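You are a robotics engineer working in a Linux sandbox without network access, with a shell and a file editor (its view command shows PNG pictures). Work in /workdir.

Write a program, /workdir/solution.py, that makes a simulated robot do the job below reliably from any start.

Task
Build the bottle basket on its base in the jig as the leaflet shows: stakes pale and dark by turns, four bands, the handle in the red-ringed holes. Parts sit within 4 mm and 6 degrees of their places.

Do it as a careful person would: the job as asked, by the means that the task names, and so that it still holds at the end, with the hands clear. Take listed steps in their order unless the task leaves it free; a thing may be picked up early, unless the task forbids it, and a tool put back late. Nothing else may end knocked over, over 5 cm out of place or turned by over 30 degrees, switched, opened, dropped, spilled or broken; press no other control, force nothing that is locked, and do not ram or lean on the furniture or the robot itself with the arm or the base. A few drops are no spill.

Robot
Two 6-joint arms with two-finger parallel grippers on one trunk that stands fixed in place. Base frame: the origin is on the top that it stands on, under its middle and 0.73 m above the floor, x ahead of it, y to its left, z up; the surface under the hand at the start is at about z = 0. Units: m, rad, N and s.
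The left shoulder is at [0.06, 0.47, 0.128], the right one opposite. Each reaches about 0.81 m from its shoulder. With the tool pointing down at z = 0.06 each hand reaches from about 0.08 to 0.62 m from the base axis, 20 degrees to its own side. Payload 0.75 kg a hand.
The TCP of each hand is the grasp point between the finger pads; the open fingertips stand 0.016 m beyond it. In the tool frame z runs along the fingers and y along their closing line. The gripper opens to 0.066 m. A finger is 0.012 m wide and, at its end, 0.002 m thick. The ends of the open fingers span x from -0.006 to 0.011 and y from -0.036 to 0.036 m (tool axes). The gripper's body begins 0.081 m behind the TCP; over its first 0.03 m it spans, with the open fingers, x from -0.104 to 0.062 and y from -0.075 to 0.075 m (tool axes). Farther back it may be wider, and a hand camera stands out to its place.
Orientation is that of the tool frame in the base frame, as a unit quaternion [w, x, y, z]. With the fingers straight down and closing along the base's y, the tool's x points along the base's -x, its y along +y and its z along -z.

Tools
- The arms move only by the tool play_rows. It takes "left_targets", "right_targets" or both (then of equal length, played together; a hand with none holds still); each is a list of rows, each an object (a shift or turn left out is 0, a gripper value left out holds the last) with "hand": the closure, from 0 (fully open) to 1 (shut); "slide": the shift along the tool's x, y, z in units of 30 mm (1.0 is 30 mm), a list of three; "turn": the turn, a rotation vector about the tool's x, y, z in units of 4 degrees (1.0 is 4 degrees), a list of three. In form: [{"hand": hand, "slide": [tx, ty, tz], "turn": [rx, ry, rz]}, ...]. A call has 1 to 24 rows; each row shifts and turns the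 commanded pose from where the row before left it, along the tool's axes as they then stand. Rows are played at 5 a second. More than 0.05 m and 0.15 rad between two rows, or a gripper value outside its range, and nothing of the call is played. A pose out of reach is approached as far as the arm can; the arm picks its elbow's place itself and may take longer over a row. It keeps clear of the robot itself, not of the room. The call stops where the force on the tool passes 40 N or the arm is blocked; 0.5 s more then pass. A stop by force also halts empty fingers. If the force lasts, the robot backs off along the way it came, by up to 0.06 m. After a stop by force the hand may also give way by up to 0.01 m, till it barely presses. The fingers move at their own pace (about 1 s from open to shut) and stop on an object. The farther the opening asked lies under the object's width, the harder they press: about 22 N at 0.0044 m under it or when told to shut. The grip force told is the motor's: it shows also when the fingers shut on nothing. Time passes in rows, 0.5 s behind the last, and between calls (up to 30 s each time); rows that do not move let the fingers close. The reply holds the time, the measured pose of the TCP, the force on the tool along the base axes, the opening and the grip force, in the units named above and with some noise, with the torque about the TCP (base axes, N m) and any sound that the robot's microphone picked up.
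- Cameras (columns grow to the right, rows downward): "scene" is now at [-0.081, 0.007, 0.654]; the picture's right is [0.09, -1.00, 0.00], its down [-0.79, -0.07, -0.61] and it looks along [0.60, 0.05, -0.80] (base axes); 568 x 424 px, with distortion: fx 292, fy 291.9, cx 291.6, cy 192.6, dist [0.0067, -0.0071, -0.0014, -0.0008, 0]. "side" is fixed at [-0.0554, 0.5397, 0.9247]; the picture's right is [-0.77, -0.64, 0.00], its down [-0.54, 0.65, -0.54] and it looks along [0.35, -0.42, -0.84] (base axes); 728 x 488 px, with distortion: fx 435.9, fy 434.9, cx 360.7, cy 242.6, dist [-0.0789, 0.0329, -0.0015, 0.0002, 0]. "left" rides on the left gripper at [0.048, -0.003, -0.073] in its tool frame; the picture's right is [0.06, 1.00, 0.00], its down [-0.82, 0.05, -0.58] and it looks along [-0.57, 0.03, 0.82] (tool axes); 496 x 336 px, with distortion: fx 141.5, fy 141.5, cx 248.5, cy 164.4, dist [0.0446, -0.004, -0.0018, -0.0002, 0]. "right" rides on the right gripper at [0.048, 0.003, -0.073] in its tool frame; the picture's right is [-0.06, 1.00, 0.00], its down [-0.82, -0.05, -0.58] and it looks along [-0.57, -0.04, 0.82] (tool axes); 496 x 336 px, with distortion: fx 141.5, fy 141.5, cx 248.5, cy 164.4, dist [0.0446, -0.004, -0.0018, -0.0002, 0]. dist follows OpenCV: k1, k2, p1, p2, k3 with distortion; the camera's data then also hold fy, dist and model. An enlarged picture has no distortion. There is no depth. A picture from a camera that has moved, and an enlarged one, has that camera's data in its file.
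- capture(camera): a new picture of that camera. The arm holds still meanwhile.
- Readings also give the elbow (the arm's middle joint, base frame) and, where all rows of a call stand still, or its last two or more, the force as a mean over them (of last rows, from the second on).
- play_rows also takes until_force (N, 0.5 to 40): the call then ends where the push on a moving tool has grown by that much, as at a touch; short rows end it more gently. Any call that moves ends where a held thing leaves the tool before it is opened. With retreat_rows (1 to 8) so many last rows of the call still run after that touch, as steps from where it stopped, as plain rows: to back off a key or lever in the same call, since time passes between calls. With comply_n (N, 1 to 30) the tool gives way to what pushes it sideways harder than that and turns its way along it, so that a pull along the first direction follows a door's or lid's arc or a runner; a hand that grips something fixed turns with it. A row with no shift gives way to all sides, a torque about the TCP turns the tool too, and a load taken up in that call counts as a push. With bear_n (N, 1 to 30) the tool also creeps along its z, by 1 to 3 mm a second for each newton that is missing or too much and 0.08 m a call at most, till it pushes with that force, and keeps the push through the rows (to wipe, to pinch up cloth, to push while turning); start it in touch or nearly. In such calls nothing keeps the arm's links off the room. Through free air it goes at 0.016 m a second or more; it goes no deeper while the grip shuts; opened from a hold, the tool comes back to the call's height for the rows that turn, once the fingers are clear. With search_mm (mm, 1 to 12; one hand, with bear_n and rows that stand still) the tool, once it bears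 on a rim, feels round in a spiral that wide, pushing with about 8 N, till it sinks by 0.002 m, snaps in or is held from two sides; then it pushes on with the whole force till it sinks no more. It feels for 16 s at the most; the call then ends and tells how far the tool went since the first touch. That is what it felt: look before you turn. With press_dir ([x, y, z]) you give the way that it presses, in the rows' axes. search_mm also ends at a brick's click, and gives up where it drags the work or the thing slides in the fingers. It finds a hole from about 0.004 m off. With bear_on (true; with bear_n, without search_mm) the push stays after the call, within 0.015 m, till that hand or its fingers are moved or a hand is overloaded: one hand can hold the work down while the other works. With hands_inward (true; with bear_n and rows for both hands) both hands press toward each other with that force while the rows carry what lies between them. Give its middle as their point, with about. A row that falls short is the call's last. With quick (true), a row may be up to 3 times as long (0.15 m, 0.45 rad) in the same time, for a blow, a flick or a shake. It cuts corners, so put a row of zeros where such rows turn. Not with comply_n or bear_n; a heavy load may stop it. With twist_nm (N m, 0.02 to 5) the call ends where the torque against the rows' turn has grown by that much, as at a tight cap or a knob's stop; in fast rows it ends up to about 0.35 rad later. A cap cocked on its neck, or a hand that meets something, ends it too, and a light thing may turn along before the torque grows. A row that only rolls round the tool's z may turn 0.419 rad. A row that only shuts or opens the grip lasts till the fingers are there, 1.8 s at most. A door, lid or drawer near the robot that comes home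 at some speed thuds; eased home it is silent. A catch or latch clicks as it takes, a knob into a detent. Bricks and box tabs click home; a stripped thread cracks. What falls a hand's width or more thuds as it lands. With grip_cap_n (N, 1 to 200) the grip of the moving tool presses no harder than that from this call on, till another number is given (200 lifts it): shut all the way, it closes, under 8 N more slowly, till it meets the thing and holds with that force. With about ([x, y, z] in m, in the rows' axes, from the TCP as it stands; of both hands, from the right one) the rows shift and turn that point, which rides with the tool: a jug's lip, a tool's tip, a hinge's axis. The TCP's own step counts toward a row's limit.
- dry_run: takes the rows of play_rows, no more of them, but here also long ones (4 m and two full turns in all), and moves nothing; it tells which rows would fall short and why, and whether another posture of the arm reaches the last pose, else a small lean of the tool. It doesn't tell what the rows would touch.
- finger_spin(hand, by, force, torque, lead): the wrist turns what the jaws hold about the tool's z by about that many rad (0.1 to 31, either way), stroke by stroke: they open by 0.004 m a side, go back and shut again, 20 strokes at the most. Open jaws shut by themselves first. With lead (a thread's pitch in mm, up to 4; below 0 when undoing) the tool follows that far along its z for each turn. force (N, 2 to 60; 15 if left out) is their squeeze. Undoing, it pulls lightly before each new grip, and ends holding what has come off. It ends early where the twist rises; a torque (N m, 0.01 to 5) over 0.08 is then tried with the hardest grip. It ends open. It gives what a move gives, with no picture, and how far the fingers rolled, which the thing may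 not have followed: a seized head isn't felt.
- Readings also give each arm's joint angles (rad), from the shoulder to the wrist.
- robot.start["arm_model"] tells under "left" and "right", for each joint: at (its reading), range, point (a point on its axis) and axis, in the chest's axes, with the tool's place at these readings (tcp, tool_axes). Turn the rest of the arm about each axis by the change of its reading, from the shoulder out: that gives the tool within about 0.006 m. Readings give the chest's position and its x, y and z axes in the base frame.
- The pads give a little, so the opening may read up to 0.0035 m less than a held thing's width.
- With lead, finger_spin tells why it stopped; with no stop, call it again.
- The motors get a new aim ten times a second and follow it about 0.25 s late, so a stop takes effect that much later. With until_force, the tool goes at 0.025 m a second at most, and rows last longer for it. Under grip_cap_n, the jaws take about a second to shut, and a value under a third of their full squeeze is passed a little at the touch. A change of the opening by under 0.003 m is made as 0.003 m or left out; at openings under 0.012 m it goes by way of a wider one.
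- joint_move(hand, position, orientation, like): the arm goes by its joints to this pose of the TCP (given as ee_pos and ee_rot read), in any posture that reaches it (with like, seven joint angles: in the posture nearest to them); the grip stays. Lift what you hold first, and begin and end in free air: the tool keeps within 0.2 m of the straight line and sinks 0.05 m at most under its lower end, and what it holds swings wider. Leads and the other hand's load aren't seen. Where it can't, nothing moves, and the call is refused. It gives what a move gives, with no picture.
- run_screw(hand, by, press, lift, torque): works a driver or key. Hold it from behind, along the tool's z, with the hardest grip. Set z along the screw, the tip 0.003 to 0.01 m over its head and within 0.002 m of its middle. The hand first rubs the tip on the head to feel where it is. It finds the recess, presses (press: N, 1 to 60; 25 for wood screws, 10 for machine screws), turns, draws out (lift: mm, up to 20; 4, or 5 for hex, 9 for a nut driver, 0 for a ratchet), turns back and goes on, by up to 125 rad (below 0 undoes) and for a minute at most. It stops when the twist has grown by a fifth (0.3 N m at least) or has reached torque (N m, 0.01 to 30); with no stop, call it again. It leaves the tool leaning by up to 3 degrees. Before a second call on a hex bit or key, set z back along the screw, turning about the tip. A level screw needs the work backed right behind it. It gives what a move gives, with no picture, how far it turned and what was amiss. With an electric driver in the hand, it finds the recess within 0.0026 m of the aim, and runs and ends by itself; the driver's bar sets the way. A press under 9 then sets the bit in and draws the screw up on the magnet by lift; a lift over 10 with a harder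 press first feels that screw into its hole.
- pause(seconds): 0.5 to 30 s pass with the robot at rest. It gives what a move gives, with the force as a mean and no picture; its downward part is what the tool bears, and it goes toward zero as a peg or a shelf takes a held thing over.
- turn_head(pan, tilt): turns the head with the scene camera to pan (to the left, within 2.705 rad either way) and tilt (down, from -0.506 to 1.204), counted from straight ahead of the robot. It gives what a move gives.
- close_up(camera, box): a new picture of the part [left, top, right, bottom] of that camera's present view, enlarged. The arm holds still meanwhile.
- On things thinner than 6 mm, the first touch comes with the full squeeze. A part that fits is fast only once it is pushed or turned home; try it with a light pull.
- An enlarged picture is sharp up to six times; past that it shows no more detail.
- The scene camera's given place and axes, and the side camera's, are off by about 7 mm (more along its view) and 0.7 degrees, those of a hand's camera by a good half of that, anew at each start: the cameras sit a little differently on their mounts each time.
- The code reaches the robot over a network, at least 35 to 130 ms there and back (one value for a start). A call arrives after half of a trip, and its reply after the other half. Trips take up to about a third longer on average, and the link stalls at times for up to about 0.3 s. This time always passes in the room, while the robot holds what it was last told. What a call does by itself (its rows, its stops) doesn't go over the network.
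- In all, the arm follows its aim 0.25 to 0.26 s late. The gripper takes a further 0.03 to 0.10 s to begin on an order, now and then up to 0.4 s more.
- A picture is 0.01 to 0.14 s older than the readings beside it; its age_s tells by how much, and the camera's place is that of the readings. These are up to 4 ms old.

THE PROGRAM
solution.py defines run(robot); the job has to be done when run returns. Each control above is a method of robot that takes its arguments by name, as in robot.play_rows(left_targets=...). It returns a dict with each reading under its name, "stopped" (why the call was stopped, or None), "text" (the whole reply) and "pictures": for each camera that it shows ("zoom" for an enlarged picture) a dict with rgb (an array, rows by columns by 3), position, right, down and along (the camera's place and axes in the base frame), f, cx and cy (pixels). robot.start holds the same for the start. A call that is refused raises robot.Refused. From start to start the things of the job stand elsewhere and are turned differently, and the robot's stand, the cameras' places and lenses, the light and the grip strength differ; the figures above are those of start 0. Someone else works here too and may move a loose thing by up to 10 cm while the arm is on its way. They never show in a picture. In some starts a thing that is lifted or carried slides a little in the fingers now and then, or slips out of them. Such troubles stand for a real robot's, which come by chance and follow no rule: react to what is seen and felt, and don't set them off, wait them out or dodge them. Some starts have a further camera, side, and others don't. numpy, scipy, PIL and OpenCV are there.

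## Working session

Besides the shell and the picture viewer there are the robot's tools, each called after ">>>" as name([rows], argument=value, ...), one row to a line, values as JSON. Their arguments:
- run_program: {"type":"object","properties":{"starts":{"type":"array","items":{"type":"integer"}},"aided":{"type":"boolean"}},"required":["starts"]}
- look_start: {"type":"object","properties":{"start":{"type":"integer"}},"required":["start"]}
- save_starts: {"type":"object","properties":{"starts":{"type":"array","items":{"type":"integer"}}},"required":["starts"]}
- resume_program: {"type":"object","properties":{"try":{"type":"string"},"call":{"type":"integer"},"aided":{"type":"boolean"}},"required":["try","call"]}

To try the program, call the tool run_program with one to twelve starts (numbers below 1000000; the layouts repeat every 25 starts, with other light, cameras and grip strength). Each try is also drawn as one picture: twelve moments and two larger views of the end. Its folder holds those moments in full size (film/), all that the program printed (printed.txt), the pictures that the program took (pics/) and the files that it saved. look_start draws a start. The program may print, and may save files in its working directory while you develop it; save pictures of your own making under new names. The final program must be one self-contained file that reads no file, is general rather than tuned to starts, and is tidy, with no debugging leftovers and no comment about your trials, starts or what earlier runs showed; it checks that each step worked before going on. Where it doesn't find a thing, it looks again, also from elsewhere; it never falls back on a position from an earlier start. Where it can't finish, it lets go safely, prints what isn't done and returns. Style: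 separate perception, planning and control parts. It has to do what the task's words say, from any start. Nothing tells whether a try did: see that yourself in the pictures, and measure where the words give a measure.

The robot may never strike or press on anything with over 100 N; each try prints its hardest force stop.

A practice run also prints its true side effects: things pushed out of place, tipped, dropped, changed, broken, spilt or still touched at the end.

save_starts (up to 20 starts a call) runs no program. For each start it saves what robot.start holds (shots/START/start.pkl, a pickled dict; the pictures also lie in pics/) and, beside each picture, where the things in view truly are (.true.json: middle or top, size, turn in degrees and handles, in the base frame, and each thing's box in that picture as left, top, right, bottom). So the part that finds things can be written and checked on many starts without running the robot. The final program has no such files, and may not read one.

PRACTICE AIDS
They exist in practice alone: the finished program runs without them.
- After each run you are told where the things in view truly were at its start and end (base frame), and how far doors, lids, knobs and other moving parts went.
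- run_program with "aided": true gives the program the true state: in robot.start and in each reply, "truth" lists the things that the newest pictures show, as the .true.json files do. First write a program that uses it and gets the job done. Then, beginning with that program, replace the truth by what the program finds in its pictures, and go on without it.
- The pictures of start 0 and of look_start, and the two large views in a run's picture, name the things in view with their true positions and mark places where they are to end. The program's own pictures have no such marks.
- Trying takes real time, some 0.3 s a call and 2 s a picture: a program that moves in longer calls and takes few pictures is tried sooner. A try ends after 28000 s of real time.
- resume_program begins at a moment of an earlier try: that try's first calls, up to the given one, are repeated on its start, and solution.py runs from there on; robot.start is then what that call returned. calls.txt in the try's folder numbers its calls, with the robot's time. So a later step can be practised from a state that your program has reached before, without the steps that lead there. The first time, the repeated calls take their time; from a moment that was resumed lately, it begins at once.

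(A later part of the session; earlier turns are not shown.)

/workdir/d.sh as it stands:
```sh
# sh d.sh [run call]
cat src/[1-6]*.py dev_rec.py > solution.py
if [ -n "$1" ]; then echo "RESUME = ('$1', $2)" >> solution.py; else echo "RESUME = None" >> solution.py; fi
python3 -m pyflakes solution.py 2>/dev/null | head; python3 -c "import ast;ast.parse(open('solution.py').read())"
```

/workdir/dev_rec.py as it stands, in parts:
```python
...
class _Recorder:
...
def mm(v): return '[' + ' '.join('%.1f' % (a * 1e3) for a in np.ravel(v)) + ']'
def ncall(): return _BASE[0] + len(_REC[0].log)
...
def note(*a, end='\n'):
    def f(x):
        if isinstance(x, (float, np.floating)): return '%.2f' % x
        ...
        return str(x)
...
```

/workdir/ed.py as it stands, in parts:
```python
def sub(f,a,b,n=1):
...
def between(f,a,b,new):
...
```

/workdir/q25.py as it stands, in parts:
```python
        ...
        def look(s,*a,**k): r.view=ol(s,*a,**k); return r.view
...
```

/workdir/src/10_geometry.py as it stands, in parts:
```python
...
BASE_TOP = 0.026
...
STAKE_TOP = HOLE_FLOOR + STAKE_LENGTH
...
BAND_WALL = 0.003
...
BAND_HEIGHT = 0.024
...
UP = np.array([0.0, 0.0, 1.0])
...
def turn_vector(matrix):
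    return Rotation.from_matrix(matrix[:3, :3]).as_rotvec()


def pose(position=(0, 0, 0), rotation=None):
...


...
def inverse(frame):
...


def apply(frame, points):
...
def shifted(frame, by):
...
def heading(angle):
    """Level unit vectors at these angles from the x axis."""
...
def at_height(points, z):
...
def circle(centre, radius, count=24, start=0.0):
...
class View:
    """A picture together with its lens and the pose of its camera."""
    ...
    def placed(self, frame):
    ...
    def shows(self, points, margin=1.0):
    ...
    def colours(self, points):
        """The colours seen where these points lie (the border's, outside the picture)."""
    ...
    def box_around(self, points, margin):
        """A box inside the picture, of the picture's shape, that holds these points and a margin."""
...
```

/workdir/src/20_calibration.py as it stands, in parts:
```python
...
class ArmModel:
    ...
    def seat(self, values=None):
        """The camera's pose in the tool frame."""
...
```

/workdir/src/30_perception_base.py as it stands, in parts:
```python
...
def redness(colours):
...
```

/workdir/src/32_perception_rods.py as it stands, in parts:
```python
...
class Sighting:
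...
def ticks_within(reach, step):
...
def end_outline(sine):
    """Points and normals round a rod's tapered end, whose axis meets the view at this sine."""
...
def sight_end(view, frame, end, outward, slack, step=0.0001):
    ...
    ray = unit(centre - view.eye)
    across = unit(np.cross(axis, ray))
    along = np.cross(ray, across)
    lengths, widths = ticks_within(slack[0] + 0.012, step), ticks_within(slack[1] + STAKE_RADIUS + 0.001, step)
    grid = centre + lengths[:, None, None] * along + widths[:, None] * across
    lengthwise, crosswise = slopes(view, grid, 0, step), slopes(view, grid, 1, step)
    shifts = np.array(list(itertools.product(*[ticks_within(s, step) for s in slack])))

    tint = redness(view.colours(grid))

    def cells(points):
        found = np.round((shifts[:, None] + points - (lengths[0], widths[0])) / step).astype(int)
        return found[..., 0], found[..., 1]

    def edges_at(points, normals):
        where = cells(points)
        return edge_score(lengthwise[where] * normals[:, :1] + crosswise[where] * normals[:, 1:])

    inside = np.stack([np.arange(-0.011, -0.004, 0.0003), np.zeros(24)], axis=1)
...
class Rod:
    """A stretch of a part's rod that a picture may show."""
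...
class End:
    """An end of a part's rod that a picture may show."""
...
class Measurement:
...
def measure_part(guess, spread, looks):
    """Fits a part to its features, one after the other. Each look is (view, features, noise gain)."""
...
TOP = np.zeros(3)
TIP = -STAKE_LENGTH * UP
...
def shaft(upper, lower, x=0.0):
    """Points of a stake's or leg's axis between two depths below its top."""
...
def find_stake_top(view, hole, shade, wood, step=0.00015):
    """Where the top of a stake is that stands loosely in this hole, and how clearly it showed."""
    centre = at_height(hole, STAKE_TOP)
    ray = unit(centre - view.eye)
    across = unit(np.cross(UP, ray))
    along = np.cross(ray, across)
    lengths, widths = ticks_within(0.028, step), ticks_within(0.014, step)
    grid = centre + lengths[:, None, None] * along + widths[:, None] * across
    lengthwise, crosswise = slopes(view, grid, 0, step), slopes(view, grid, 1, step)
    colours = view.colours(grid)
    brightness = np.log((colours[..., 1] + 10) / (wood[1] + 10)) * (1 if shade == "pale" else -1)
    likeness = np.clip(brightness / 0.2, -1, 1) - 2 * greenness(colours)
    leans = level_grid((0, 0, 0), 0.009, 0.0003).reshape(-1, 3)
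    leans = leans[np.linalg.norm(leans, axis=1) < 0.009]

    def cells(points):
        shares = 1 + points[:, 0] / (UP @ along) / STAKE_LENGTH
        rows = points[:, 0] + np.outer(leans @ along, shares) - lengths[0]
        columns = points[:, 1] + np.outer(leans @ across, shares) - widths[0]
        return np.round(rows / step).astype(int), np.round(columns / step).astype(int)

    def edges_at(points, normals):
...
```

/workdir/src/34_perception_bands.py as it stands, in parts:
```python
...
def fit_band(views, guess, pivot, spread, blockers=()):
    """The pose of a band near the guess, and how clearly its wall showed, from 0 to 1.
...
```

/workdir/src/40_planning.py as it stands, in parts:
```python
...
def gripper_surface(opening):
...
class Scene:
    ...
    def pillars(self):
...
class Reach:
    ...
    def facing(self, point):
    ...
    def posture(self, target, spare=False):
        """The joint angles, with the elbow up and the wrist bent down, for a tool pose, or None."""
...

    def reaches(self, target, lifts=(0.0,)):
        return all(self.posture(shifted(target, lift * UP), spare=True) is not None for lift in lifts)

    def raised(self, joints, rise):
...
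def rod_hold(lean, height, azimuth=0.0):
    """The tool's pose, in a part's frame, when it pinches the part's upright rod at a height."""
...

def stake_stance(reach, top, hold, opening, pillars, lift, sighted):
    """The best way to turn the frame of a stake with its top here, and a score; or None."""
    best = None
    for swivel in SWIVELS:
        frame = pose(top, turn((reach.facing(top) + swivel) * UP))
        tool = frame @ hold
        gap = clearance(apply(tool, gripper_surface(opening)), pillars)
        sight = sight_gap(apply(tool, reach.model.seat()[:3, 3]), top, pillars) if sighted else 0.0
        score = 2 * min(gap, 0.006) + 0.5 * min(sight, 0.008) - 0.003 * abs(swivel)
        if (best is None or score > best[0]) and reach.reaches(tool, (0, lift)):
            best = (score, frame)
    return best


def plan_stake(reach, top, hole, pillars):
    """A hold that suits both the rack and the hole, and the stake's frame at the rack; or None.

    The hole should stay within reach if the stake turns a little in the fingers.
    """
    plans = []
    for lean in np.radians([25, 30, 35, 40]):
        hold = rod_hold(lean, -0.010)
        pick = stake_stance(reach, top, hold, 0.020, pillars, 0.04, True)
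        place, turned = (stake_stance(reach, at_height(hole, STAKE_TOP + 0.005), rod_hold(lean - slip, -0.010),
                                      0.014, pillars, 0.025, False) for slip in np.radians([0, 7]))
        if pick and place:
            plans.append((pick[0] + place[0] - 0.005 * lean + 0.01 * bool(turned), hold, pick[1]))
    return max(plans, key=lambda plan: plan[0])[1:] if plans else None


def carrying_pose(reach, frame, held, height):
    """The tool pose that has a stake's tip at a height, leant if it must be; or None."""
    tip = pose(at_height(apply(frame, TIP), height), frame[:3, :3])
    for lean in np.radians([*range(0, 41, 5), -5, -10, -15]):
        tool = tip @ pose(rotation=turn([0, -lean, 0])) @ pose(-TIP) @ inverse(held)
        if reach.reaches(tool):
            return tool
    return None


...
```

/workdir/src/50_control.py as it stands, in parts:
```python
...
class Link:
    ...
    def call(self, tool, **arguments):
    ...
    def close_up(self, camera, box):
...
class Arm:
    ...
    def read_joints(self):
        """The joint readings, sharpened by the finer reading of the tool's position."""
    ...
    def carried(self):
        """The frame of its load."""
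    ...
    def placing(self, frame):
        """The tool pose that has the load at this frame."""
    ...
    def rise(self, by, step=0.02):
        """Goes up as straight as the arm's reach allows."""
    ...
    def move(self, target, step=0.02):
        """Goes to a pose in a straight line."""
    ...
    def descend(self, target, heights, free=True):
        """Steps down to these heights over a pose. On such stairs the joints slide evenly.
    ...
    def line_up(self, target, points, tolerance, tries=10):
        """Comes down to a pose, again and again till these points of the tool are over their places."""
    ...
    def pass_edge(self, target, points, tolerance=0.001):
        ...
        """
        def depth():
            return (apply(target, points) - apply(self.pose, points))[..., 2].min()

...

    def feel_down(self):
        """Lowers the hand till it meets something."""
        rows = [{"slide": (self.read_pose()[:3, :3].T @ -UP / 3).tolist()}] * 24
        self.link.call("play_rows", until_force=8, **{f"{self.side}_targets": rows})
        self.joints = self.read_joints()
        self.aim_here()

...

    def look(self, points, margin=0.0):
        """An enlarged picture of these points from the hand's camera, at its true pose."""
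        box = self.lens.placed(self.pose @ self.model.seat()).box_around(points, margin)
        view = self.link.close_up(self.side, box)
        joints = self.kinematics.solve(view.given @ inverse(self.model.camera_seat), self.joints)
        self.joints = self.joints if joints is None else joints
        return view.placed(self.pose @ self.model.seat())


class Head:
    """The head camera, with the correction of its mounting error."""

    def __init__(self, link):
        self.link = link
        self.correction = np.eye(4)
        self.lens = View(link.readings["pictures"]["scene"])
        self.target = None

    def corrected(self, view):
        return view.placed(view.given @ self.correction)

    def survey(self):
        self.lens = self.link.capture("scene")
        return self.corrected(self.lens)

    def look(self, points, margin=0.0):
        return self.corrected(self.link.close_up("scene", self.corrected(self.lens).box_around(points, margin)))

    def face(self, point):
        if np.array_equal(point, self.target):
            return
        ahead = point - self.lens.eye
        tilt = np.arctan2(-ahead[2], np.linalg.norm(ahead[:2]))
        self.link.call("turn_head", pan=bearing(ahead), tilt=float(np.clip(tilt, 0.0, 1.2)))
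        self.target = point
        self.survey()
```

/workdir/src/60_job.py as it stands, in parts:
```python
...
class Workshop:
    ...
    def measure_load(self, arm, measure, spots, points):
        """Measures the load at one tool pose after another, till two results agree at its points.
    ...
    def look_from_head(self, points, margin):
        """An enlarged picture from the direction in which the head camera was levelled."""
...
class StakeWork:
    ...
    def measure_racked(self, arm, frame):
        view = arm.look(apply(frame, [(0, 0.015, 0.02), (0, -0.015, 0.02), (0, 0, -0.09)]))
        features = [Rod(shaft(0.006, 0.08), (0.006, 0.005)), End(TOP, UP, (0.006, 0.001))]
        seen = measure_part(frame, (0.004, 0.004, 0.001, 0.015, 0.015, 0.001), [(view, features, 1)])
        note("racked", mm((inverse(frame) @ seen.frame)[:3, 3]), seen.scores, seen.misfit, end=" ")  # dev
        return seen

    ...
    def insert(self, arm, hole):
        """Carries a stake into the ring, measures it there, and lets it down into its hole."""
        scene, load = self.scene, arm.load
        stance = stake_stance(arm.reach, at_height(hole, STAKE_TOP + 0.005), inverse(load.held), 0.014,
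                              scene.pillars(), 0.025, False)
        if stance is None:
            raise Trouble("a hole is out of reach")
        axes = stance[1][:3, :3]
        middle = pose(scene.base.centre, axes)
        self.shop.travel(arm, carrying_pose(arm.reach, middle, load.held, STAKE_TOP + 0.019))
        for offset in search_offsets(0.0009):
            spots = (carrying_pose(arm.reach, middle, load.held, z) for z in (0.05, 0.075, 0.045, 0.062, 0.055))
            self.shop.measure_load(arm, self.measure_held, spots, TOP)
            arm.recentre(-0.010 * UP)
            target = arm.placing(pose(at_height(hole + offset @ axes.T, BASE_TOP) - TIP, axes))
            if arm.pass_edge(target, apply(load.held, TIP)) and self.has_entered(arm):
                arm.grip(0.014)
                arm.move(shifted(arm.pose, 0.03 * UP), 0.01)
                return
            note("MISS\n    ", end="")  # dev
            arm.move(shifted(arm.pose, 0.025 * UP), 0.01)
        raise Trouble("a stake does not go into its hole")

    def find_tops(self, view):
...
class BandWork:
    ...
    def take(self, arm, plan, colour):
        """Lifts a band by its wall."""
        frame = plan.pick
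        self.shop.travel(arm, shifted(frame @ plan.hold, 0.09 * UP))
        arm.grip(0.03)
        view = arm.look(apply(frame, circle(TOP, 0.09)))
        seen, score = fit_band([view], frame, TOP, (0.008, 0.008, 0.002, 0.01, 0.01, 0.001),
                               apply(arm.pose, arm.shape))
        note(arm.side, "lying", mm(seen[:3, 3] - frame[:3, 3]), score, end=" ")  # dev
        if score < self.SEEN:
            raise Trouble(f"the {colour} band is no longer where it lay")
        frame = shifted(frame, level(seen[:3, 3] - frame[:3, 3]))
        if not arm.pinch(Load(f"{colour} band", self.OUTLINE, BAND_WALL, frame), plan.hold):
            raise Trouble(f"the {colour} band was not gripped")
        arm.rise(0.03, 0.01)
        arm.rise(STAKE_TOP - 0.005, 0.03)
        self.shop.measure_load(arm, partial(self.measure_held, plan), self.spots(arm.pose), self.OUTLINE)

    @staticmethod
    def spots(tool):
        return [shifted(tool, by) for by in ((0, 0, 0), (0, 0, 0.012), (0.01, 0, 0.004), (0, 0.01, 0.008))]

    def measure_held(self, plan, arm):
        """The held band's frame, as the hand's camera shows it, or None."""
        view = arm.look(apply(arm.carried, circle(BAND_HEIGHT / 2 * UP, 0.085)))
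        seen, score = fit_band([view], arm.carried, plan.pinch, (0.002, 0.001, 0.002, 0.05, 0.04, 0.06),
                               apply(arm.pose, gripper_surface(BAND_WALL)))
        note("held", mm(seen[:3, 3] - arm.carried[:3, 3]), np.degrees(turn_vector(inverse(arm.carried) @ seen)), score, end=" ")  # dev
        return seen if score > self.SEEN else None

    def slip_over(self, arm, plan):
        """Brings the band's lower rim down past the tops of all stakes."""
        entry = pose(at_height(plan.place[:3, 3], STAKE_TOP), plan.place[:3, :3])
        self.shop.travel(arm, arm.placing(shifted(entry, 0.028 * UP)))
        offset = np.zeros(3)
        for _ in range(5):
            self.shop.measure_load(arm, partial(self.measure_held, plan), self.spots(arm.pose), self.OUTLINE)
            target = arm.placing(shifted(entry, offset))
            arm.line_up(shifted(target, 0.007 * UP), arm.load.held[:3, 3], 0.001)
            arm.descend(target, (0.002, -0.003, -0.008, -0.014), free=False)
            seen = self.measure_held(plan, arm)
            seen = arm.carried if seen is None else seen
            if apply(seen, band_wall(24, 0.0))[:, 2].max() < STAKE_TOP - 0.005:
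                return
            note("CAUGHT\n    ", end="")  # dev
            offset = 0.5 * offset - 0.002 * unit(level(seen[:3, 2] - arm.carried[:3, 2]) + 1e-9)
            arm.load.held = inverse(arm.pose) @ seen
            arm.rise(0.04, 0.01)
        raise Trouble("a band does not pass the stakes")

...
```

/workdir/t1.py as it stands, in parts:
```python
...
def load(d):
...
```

```bash
cd /workdir && cp -r src old/src_v5 && cat ed.py && cat > e1.py <<'E'
from ed import *
between('50','    def look(self, points, margin=0.0):\n        """An enlarged picture of these points from the hand','\n\nclass Head:','''    def look(self, points, margin=0.0):
        """An enlarged picture of these points from the hand's camera, once the arm has settled."""
        self.link.call("pause", seconds=0.5)
        self.joints = self.read_joints()
        frame = self.pose @ self.model.seat()
        return self.link.close_up(self.side, self.lens.placed(frame).box_around(points, margin)).placed(frame)
''')
between('50','        def depth():\n            return (apply(target','\n    def feel_down','''        outward = heading(self.reach.facing(target[:3, 3]))
        aim = shifted(target, -self.SWING * outward)
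        self.line_up(shifted(aim, 0.005 * UP), points, tolerance)
        note("lu", ncall(), mm(((apply(self.pose, points) - apply(target, points)) @ self.carried[:3, :3])), end=" ")  # dev
        for height, least in ((-0.0045, -0.0035), (-0.009, 0.002), (-0.013, 0.004)):
            self.descend(aim, (height,), free=False)
            note(mm(((apply(self.pose, points) - apply(target, points)) @ self.carried[:3, :3])), end=" ")  # dev
            reached = apply(self.pose, points) - apply(target, points)
            depth = (-reached @ UP - 2 * np.maximum(reached @ outward, 0)).min()    # a blocked hand veers outward
            if not least < depth < 0.006:
                break
        return depth > 0.004
''')
sub('32','''    tint = redness(view.colours(grid))

''','''    colours = view.colours(grid)
    tint, shade = redness(colours), np.log(colours + 12)

''')
sub('32','''    score = edges_at(*end_outline(axis @ along)).mean(1) \\
''','''    contrast = np.linalg.norm(shade[cells(taper - (0.001, 0))].mean(1) - shade[cells(taper + (0.006, 0))].mean(1), axis=1)
    score = edges_at(*end_outline(axis @ along)).mean(1) - 2 * np.maximum(0.24 - contrast, 0) \\
''')
sub('40','''    def reaches(self, target, lifts=(0.0,)):
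        return all(self.posture(shifted(target, lift * UP), spare=True) is not None for lift in lifts)
''','''    def reaches(self, target, lifts=(0.0,), spare=True):
        return all(self.posture(shifted(target, lift * UP), spare) is not None for lift in lifts)
''')
sub('40','''        score = 2 * min(gap, 0.006) + 0.5 * min(sight, 0.008) - 0.003 * abs(swivel)
        if (best is None or score > best[0]) and reach.reaches(tool, (0, lift)):
''','''        score = 2 * min(gap, 0.006) + 0.5 * min(sight, 0.008) - 0.003 * abs(swivel)
        if (best is None or score > best[0]) and reach.reaches(tool, (0, lift), spare):
''')
sub('40','def stake_stance(reach, top, hold, opening, pillars, lift, sighted):','def stake_stance(reach, top, hold, opening, pillars, lift, sighted=False, spare=True):')
between('40','def plan_stake(reach','\n\ndef carrying_pose','''def stance_at_hole(reach, hole, hold, pillars, spare=True):
    return stake_stance(reach, at_height(hole, STAKE_TOP + 0.005), hold, 0.014, pillars, 0.025, spare=spare)


def plan_stake(reach, top, hole, pillars):
    """A hold that suits both the rack and the hole, and the stake's frame at the rack; or None.

    The less the hand leans, the better its camera sees the stake's tip.
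    """
    plans = []
    for lean in np.radians([25, 28, 31, 34, 37, 40]):
        hold = rod_hold(lean, -0.010)
        pick = stake_stance(reach, top, hold, 0.020, pillars, 0.04, sighted=True)
        place = stance_at_hole(reach, hole, hold, pillars)
        if pick and place:
            plans.append((pick[0] + place[0] - 0.008 * lean, hold, pick[1]))
    return max(plans, key=lambda plan: plan[0])[1:] if plans else None
''')
between('60','        stance = stake_stance(arm.reach, at_height(hole','        if stance is None:','''        stance = stance_at_hole(arm.reach, hole, inverse(load.held), scene.pillars()) \\
            or stance_at_hole(arm.reach, hole, inverse(load.held), scene.pillars(), spare=False)
''')
sub('60','self.shop.measure_load(arm, self.measure_held, spots, TOP)','self.shop.measure_load(arm, self.measure_held, spots, [TOP, TIP])')
sub('60','''            note("MISS\\n    ", end="")  # dev
            arm.move(shifted(arm.pose, 0.025 * UP), 0.01)
''','''            arm.descend(target @ pose(load.held[:3, :3] @ (-0.007, 0, 0)), (-0.0045,), free=False)  # turns it back
            note("back", mm((apply(arm.carried, TIP) - at_height(hole, BASE_TOP)) @ axes), "MISS\\n    ", end="")  # dev
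            arm.move(shifted(arm.pose, 0.025 * UP), 0.01)
''')
between('60','        seen = measure_part(frame, (0.004, 0.004, 0.001, 0.015','        note("racked"','''        seen = max((measure_part(frame @ pose((ahead, 0, 0)), (0.004, 0.004, 0.001, 0.015, 0.015, 0.001),
                                 [(view, features, 1)]) for ahead in ticks_within(0.012, 0.004)),
                   key=lambda found: found.scores.min())
''')
# bands
sub('60','''        arm.rise(STAKE_TOP - 0.005, 0.03)
        self.shop.measure_load(arm, partial(self.measure_held, plan), self.spots(arm.pose), self.OUTLINE)

    @staticmethod
    def spots(tool):
        return [shifted(tool, by) for by in ((0, 0, 0), (0, 0, 0.012), (0.01, 0, 0.004), (0, 0.01, 0.008))]
''','''        arm.rise(STAKE_TOP, 0.03)
''')
between('60','        """The held band\'s frame, as the hand','\n    def slip_over','''        """The held band's frame, as the head's camera shows it and the hand's refines it, or None."""
        rim = apply(arm.carried, circle(BAND_HEIGHT / 2 * UP, 0.085))
        near, far = arm.look(rim), self.shop.look_from_head(rim, 0.01)
        gripper = apply(arm.pose, gripper_surface(BAND_WALL))
        rough, score = fit_band([far], arm.carried, plan.pinch, (0.002, 0.001, 0.002, 0.05, 0.04, 0.06), gripper)
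        seen, fine = fit_band([near], rough, plan.pinch, (0.0015, 0.001, 0.0015, 0.01, 0.01, 0.015), gripper)
        note("held", mm(rough[:3, 3] - arm.carried[:3, 3]), np.degrees(turn_vector(inverse(arm.carried) @ rough)), score, mm(seen[:3, 3] - rough[:3, 3]), np.degrees(turn_vector(inverse(rough) @ seen)), fine, end=" ")  # dev
        if score < self.SEEN:
            return None
        return seen if fine > self.SEEN else rough
''')
sub('60','''            self.shop.measure_load(arm, partial(self.measure_held, plan), self.spots(arm.pose), self.OUTLINE)
            target''','''            spots = (arm.placing(shifted(entry, by * UP)) for by in (0.028, 0.022, 0.034, 0.025, 0.031))
            self.shop.measure_load(arm, partial(self.measure_held, plan), spots, self.OUTLINE)
            target''')
E
python3 e1.py && sh d.sh && sed -n 1,60p src/10_geometry.py
```

```text
def sub(f,a,b,n=1):
    f=f if '/' in f or f.endswith('.py') else __import__('glob').glob('/workdir/src/%s*'%f)[0]
    s=open(f).read(); assert s.count(a)>=1,(f,a); open(f,'w').write(s.replace(a,b) if n==0 else s.replace(a,b,n))
def between(f,a,b,new):
    f=f if '/' in f or f.endswith('.py') else __import__('glob').glob('/workdir/src/%s*'%f)[0]
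    s=open(f).read(); i=s.index(a); j=s.index(b,i+1) if b else len(s); open(f,'w').write(s[:i]+new+s[j:])
"""Builds the bottle basket in the leaflet's order: dark stakes, pale stakes, four bands, handle.

The head camera finds the parts. Each arm then learns its own errors by looking at the holes of
the base, and every part is measured in the fingers before it is set down.

Parts of this file: dimensions, geometry, calibration, perception, planning, control, the job.
Poses are 4 x 4 matrices, in metres, in a frame whose z = 0 is the table.
"""
import itertools
from collections import Counter
from contextlib import suppress
from dataclasses import dataclass
from functools import partial
from typing import Callable

import cv2
import numpy as np
from scipy import ndimage
from scipy.optimize import least_squares
from scipy.spatial.transform import Rotation

# ======================================================================================
# Dimensions of the kit
# ======================================================================================

BASE_TOP = 0.026
BASE_RADIUS = 0.070
HOLE_CIRCLE = 0.058
HOLE_RADIUS = 0.0039
HOLE_PLANE = 0.0253             # where a bore begins, under its chamfer
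HOLE_COUNT = 16
HANDLE_HOLES = (0, 8)           # the red-ringed ones
HOLE_FLOOR = 0.010
JIG_RADIUS = 0.125              # to its corners

STAKE_RADIUS = 0.0035           # the handle is made of the same rod
STAKE_LENGTH = 0.126
STAKE_TOP = HOLE_FLOOR + STAKE_LENGTH
STAKE_HOLES = {"dark": (2, 4, 6, 10, 12, 14), "pale": (1, 3, 5, 7, 9, 11, 13, 15)}
TAPER_LENGTH = 0.004
TAPER_WIDTH = 0.0015
RACK_TOP = 0.024
RACK_FLOOR = 0.006
RACK_PITCH = (0.040, 0.034)

BAND_RADIUS = 0.065             # to the middle of the wall
BAND_WALL = 0.003
BAND_OUTSIDE = BAND_RADIUS + BAND_WALL / 2
BAND_HEIGHT = 0.024
BAND_ORDER = ("black", "striped", "striped", "red")

LEG_LENGTH = 0.135              # of the handle, up to its half-round arch
HANDLE_SPAN = 2 * HOLE_CIRCLE
BLOCK_TOP = 0.034

UP = np.array([0.0, 0.0, 1.0])


# ======================================================================================
# Geometry
```

```bash
cd /workdir && python3 - <<'E'
from ed import *
sub('60','target @ pose(load.held[:3, :3] @ (-0.007, 0, 0))','shifted(target, -0.007 * axes[:, 0])')
E
sh d.sh; cat > q29.py <<'E'
from lib import *
M=[dict(m,run=f[-6:-4]) for f in sorted(glob.glob('v/ms_031*.pkl')) for m in pickle.load(open(f,'rb')) if m['kind']=='stake']
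features = [End(TOP, UP, (0.008, 0.002)), Rod(shaft(0.07, 0.11), (0.004, 0.006)), End(TIP, -UP, (0.016, 0.0006))]
S=[]
for m in M:
    v=View(m['pic'],m['cam']); s=measure_part(m['guess'],(0.002, 0.001, 0.004, 0.02, 0.05, 0.001), [(v, features, 1)])
    d=None if m['seen'] is None else np.abs(apply(s.frame,[TOP,TIP])-apply(m['seen'],[TOP,TIP])).max()
    if not s.shows() or d is None or d>0.0005: print(m['run'],m['call'],s.scores.round(2),d and '%.1f'%(d*1e3),end='; ')
    else: S.append(s.scores)
print(len(M),np.percentile(S,[1,5,50],axis=0))
E
python3 q29.py
```

```text
26 397 [0.62 0.25 0.47] None; 28 627 [0.43 0.44 0.39] 0.6; 29 120 [0.6  0.69 0.26] 14.5; 29 130 [0.64 0.68 0.1 ] 11.1; 29 140 [0.59 0.72 0.18] 1.2; 29 165 [0.59 0.69 0.16] 6.2; 29 176 [0.63 0.67 0.34] 0.9; 29 191 [0.65 0.69 0.16] 7.1; 41 558 [0.57 0.71 0.27] 2.7; 41 568 [0.62 0.73 0.15] 1.6; 41 579 [0.55 0.74 0.13] 9.5; 42 586 [0.7  0.75 0.3 ] 3.4; 42 596 [0.7  0.69 0.2 ] 0.6; 42 606 [0.76 0.54 0.1 ] None; 42 608 [0.72 0.54 0.01] 3.2; 42 624 [0.69 0.4  0.09] None; 42 626 [0.71 0.39 0.18] 6.8; 42 809 [0.69 0.52 0.32] 12.8; 42 819 [0.73 0.43 0.32] 15.0; 42 954 [0.68 0.77 0.13] 3.8; 42 964 [0.66 0.55 0.28] 1.4; 394 [[0.4539 0.353  0.3952]
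 [0.5    0.4254 0.441 ]
 [0.6112 0.6525 0.5824]]
```

>>> run_program(starts=[29,30,36,37,41,42], aided=true)

```text
start 29: the program ran to its end; ended at 913 s after 815 calls; force stops 0; side effects: none; picture: runs/033_start29/film.png
truly, at the start (base frame, m): pale stake middle [0.4, 0.311, 0.069], turned -90.0 degrees; pale stake middle [0.44, 0.311, 0.069], turned -90.0 degrees; pale stake middle [0.4, 0.277, 0.069], turned -90.0 degrees; pale stake middle [0.44, 0.277, 0.069], turned -90.0 degrees; pale stake middle [0.4, 0.243, 0.069], turned -90.0 degrees; pale stake middle [0.441, 0.242, 0.069], turned -90.0 degrees; pale stake middle [0.399, 0.208, 0.069], turned -90.0 degrees; pale stake middle [0.44, 0.209, 0.069], turned -90.0 degrees; dark stake middle [0.4, -0.091, 0.069], turned -90.0 degrees; dark stake middle [0.44, -0.091, 0.069], turned -90.0 degrees; dark stake middle [0.4, -0.125, 0.069], turned -90.0 degrees; dark stake middle [0.44, -0.125, 0.069], turned -90.0 degrees; dark stake middle [0.4, -0.159, 0.069], turned -90.0 degrees; dark stake middle [0.44, -0.159, 0.069], turned -90.0 degrees; black woven band middle [0.201, -0.137, 0.012], turned 109.0 degrees; striped woven band middle [0.334, 0.48, 0.012], turned -124.0 degrees
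truly, at the end (base frame, m): pale stake middle [0.377, 0.007, 0.073], turned -105.0 degrees; pale stake middle [0.386, 0.179, 0.007], turned -123.0 degrees; pale stake middle [0.407, 0.042, 0.073], turned -69.0 degrees; pale stake middle [0.376, 0.117, 0.073], turned -123.0 degrees; pale stake middle [0.334, 0.008, 0.073], turned -78.0 degrees; pale stake middle [0.301, 0.084, 0.073], turned -77.0 degrees; pale stake middle [0.301, 0.039, 0.073], turned -121.0 degrees; pale stake middle [0.333, 0.115, 0.073], turned -108.0 degrees; dark stake middle [0.396, 0.02, 0.073], turned -87.0 degrees; dark stake middle [0.314, 0.021, 0.073], turned -68.0 degrees; dark stake middle [0.413, 0.061, 0.073], turned -79.0 degrees; dark stake middle [0.294, 0.06, 0.073], turned -74.0 degrees; dark stake middle [0.396, 0.104, 0.073], turned -46.0 degrees; dark stake middle [0.314, 0.103, 0.073], turned -69.0 degrees; black woven band middle [0.201, -0.137, 0.012], turned 109.0 degrees; striped woven band middle [0.334, 0.48, 0.012], turned -124.0 degrees
Trying again, because no pale stake is left in the rack.
Trying again, because no pale stake is left in the rack.
Stopped because no pale stake is left in the rack. Not done: pale stakes, black band, striped band, striped band, red band, handle, checking the handle.

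AGAIN=18 MISS=12 TROUBLE=2 calls 815

start 30: the program ran to its end; ended at 1254 s after 1135 calls; force stops 0; side effects: none; picture: runs/033_start30/film.png
truly, at the start (base frame, m): pale stake middle [0.4, 0.311, 0.069], turned -90.0 degrees; pale stake middle [0.44, 0.311, 0.069], turned -90.0 degrees; pale stake middle [0.4, 0.277, 0.069], turned -90.0 degrees; pale stake middle [0.44, 0.277, 0.069], turned -90.0 degrees; pale stake middle [0.4, 0.243, 0.069], turned -90.0 degrees; pale stake middle [0.441, 0.242, 0.069], turned -90.0 degrees; pale stake middle [0.399, 0.208, 0.069], turned -90.0 degrees; pale stake middle [0.44, 0.209, 0.069], turned -90.0 degrees; dark stake middle [0.4, -0.091, 0.069], turned -90.0 degrees; dark stake middle [0.44, -0.091, 0.069], turned -90.0 degrees; dark stake middle [0.4, -0.125, 0.069], turned -90.0 degrees; dark stake middle [0.44, -0.125, 0.069], turned -90.0 degrees; dark stake middle [0.4, -0.159, 0.069], turned -90.0 degrees; dark stake middle [0.44, -0.159, 0.069], turned -90.0 degrees; black woven band middle [0.234, -0.124, 0.012], turned -109.0 degrees; striped woven band middle [0.273, 0.515, 0.012], turned 21.0 degrees
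truly, at the end (base frame, m): pale stake middle [0.377, 0.006, 0.073], turned -106.0 degrees; pale stake middle [0.409, 0.082, 0.073], turned -129.0 degrees; pale stake middle [0.408, 0.038, 0.073], turned -86.0 degrees; pale stake middle [0.377, 0.113, 0.073], turned -121.0 degrees; pale stake middle [0.333, 0.006, 0.073], turned -90.0 degrees; pale stake middle [0.303, 0.082, 0.073], turned -93.0 degrees; pale stake middle [0.302, 0.039, 0.073], turned -117.0 degrees; pale stake middle [0.333, 0.113, 0.073], turned -110.0 degrees; dark stake middle [0.396, 0.019, 0.073], turned -81.0 degrees; dark stake middle [0.314, 0.019, 0.073], turned -72.0 degrees; dark stake middle [0.413, 0.06, 0.073], turned -105.0 degrees; dark stake middle [0.297, 0.06, 0.073], turned -71.0 degrees; dark stake middle [0.396, 0.101, 0.073], turned -41.0 degrees; dark stake middle [0.314, 0.101, 0.073], turned -66.0 degrees; black woven band middle [0.354, 0.057, 0.038], turned -167.0 degrees; striped woven band middle [0.355, 0.058, 0.086], turned 74.0 degrees
The basket is built.

MISS=10 AGAIN=14 nudge=4 crown=5 calls 1135

start 36: the program ran to its end; ended at 1178 s after 1031 calls; force stops 0; side effects: none; picture: runs/033_start36/film.png
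truly, at the start (base frame, m): pale stake middle [0.4, 0.311, 0.069], turned -90.0 degrees; pale stake middle [0.44, 0.311, 0.069], turned -90.0 degrees; pale stake middle [0.4, 0.277, 0.069], turned -90.0 degrees; pale stake middle [0.44, 0.277, 0.069], turned -90.0 degrees; pale stake middle [0.4, 0.243, 0.069], turned -90.0 degrees; pale stake middle [0.441, 0.242, 0.069], turned -90.0 degrees; pale stake middle [0.399, 0.208, 0.069], turned -90.0 degrees; pale stake middle [0.44, 0.209, 0.069], turned -90.0 degrees; dark stake middle [0.4, -0.091, 0.069], turned -90.0 degrees; dark stake middle [0.44, -0.091, 0.069], turned -90.0 degrees; dark stake middle [0.4, -0.125, 0.069], turned -90.0 degrees; dark stake middle [0.44, -0.125, 0.069], turned -90.0 degrees; dark stake middle [0.4, -0.159, 0.069], turned -90.0 degrees; dark stake middle [0.44, -0.159, 0.069], turned -90.0 degrees; black woven band middle [0.157, -0.08, 0.012], turned 19.0 degrees; striped woven band middle [0.341, 0.499, 0.012], turned -11.0 degrees
truly, at the end (base frame, m): pale stake middle [0.377, 0.006, 0.073], turned -116.0 degrees; pale stake middle [0.409, 0.082, 0.073], turned -135.0 degrees; pale stake middle [0.408, 0.038, 0.073], turned -97.0 degrees; pale stake middle [0.302, 0.04, 0.073], turned -142.0 degrees; pale stake middle [0.333, 0.007, 0.073], turned -108.0 degrees; pale stake middle [0.301, 0.082, 0.073], turned -66.0 degrees; pale stake middle [0.376, 0.112, 0.073], turned -102.0 degrees; pale stake middle [0.333, 0.114, 0.073], turned -99.0 degrees; dark stake middle [0.396, 0.019, 0.073], turned -81.0 degrees; dark stake middle [0.314, 0.019, 0.073], turned -72.0 degrees; dark stake middle [0.413, 0.06, 0.073], turned -78.0 degrees; dark stake middle [0.299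, 0.06, 0.073], turned -72.0 degrees; dark stake middle [0.396, 0.101, 0.073], turned -46.0 degrees; dark stake middle [0.314, 0.101, 0.073], turned -65.0 degrees; black woven band middle [0.354, 0.058, 0.038], turned -50.0 degrees; striped woven band middle [0.354, 0.058, 0.086], turned 1.0 degrees
The basket is built.

AGAIN=16 MISS=6 nudge=2 crown=2 calls 1031

start 37: the program ran to its end; ended at 1257 s after 1164 calls; force stops 0; side effects: none; picture: runs/033_start37/film.png
truly, at the start (base frame, m): pale stake middle [0.4, 0.311, 0.069], turned -90.0 degrees; pale stake middle [0.44, 0.311, 0.069], turned -90.0 degrees; pale stake middle [0.4, 0.277, 0.069], turned -90.0 degrees; pale stake middle [0.44, 0.277, 0.069], turned -90.0 degrees; pale stake middle [0.4, 0.243, 0.069], turned -90.0 degrees; pale stake middle [0.441, 0.242, 0.069], turned -90.0 degrees; pale stake middle [0.399, 0.208, 0.069], turned -90.0 degrees; pale stake middle [0.44, 0.209, 0.069], turned -90.0 degrees; dark stake middle [0.4, -0.091, 0.069], turned -90.0 degrees; dark stake middle [0.44, -0.091, 0.069], turned -90.0 degrees; dark stake middle [0.4, -0.125, 0.069], turned -90.0 degrees; dark stake middle [0.44, -0.125, 0.069], turned -90.0 degrees; dark stake middle [0.4, -0.159, 0.069], turned -90.0 degrees; dark stake middle [0.44, -0.159, 0.069], turned -90.0 degrees; black woven band middle [0.148, -0.061, 0.012], turned -113.0 degrees; striped woven band middle [0.354, 0.453, 0.012], turned 150.0 degrees
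truly, at the end (base frame, m): pale stake middle [0.377, 0.007, 0.073], turned -133.0 degrees; pale stake middle [0.407, 0.081, 0.073], turned -135.0 degrees; pale stake middle [0.407, 0.041, 0.073], turned -95.0 degrees; pale stake middle [0.301, 0.038, 0.073], turned -148.0 degrees; pale stake middle [0.333, 0.006, 0.073], turned -116.0 degrees; pale stake middle [0.301, 0.082, 0.073], turned -94.0 degrees; pale stake middle [0.377, 0.111, 0.073], turned -127.0 degrees; pale stake middle [0.333, 0.111, 0.073], turned -113.0 degrees; dark stake middle [0.396, 0.022, 0.073], turned -82.0 degrees; dark stake middle [0.314, 0.019, 0.073], turned -72.0 degrees; dark stake middle [0.41, 0.061, 0.073], turned -105.0 degrees; dark stake middle [0.297, 0.06, 0.073], turned -69.0 degrees; dark stake middle [0.396, 0.099, 0.073], turned -40.0 degrees; dark stake middle [0.314, 0.101, 0.073], turned -65.0 degrees; black woven band middle [0.355, 0.058, 0.038], turned 175.0 degrees; striped woven band middle [0.354, 0.057, 0.086], turned 145.0 degrees
The basket is built.

AGAIN=21 MISS=11 nudge=2 calls 1164

start 41: the program ran to its end; ended at 593 s after 554 calls; force stops 0; side effects: none; picture: runs/033_start41/film.png
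truly, at the start (base frame, m): pale stake middle [0.35, 0.211, 0.069], turned -90.0 degrees; pale stake middle [0.39, 0.211, 0.069], turned -90.0 degrees; pale stake middle [0.35, 0.177, 0.069], turned -90.0 degrees; pale stake middle [0.39, 0.177, 0.069], turned -90.0 degrees; pale stake middle [0.35, 0.143, 0.069], turned -90.0 degrees; pale stake middle [0.391, 0.142, 0.069], turned -90.0 degrees; pale stake middle [0.349, 0.108, 0.069], turned -90.0 degrees; pale stake middle [0.39, 0.109, 0.069], turned -90.0 degrees; dark stake middle [0.35, -0.191, 0.069], turned -90.0 degrees; dark stake middle [0.39, -0.191, 0.069], turned -90.0 degrees; dark stake middle [0.35, -0.225, 0.069], turned -90.0 degrees; dark stake middle [0.39, -0.225, 0.069], turned -90.0 degrees; dark stake middle [0.35, -0.259, 0.069], turned -90.0 degrees; dark stake middle [0.39, -0.259, 0.069], turned -90.0 degrees; black woven band middle [0.088, -0.166, 0.012], turned 111.0 degrees; striped woven band middle [0.242, 0.356, 0.012], turned 122.0 degrees
truly, at the end (base frame, m): pale stake middle [0.35, 0.211, 0.069], turned -90.0 degrees; pale stake middle [0.39, 0.211, 0.069], turned -90.0 degrees; pale stake middle [0.35, 0.177, 0.069], turned -90.0 degrees; pale stake middle [0.39, 0.177, 0.069], turned -90.0 degrees; pale stake middle [0.35, 0.143, 0.069], turned -90.0 degrees; pale stake middle [0.391, 0.142, 0.069], turned -90.0 degrees; pale stake middle [0.349, 0.108, 0.069], turned -90.0 degrees; pale stake middle [0.39, 0.109, 0.069], turned -90.0 degrees; dark stake middle [0.351, -0.156, 0.007], turned -62.0 degrees; dark stake middle [0.264, -0.081, 0.073], turned -73.0 degrees; dark stake middle [0.364, -0.042, 0.073], turned -79.0 degrees; dark stake middle [0.181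, -0.088, 0.004], turned 153.0 degrees; dark stake middle [0.346, 0.001, 0.073], turned -47.0 degrees; dark stake middle [0.264, 0.001, 0.073], turned -67.0 degrees; black woven band middle [0.088, -0.166, 0.012], turned 111.0 degrees; striped woven band middle [0.242, 0.356, 0.012], turned 122.0 degrees
Trying again, because no dark stake is left in the rack.
Trying again, because no dark stake is left in the rack.
Stopped because no dark stake is left in the rack. Not done: dark stakes, pale stakes, black band, striped band, striped band, red band, handle, checking the handle.

AGAIN=18 MISS=15 TROUBLE=2 calls 554

start 42: the program ran to its end; ended at 1210 s after 1070 calls; force stops 0; side effects: none; picture: runs/033_start42/film.png
truly, at the start (base frame, m): pale stake middle [0.4, 0.311, 0.069], turned -90.0 degrees; pale stake middle [0.44, 0.311, 0.069], turned -90.0 degrees; pale stake middle [0.4, 0.277, 0.069], turned -90.0 degrees; pale stake middle [0.44, 0.277, 0.069], turned -90.0 degrees; pale stake middle [0.4, 0.243, 0.069], turned -90.0 degrees; pale stake middle [0.441, 0.242, 0.069], turned -90.0 degrees; pale stake middle [0.399, 0.208, 0.069], turned -90.0 degrees; pale stake middle [0.44, 0.209, 0.069], turned -90.0 degrees; dark stake middle [0.4, -0.091, 0.069], turned -90.0 degrees; dark stake middle [0.44, -0.091, 0.069], turned -90.0 degrees; dark stake middle [0.4, -0.125, 0.069], turned -90.0 degrees; dark stake middle [0.44, -0.125, 0.069], turned -90.0 degrees; dark stake middle [0.4, -0.159, 0.069], turned -90.0 degrees; dark stake middle [0.44, -0.159, 0.069], turned -90.0 degrees; black woven band middle [0.176, -0.115, 0.012], turned -160.0 degrees; striped woven band middle [0.349, 0.423, 0.012], turned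 -174.0 degrees
truly, at the end (base frame, m): pale stake middle [0.377, 0.006, 0.073], turned -103.0 degrees; pale stake middle [0.408, 0.082, 0.073], turned -129.0 degrees; pale stake middle [0.407, 0.04, 0.073], turned -70.0 degrees; pale stake middle [0.375, 0.114, 0.073], turned -122.0 degrees; pale stake middle [0.332, 0.009, 0.073], turned -81.0 degrees; pale stake middle [0.303, 0.081, 0.073], turned -97.0 degrees; pale stake middle [0.301, 0.038, 0.073], turned -117.0 degrees; pale stake middle [0.332, 0.114, 0.073], turned -97.0 degrees; dark stake middle [0.396, 0.019, 0.073], turned -81.0 degrees; dark stake middle [0.314, 0.019, 0.073], turned -72.0 degrees; dark stake middle [0.411, 0.062, 0.073], turned -107.0 degrees; dark stake middle [0.297, 0.06, 0.073], turned -74.0 degrees; dark stake middle [0.396, 0.101, 0.073], turned -43.0 degrees; dark stake middle [0.314, 0.101, 0.073], turned -66.0 degrees; black woven band middle [0.355, 0.059, 0.038], turned 137.0 degrees; striped woven band middle [0.355, 0.059, 0.086], turned -169.0 degrees
The basket is built.

AGAIN=17 MISS=10 nudge=5 crown=2 calls 1070
```

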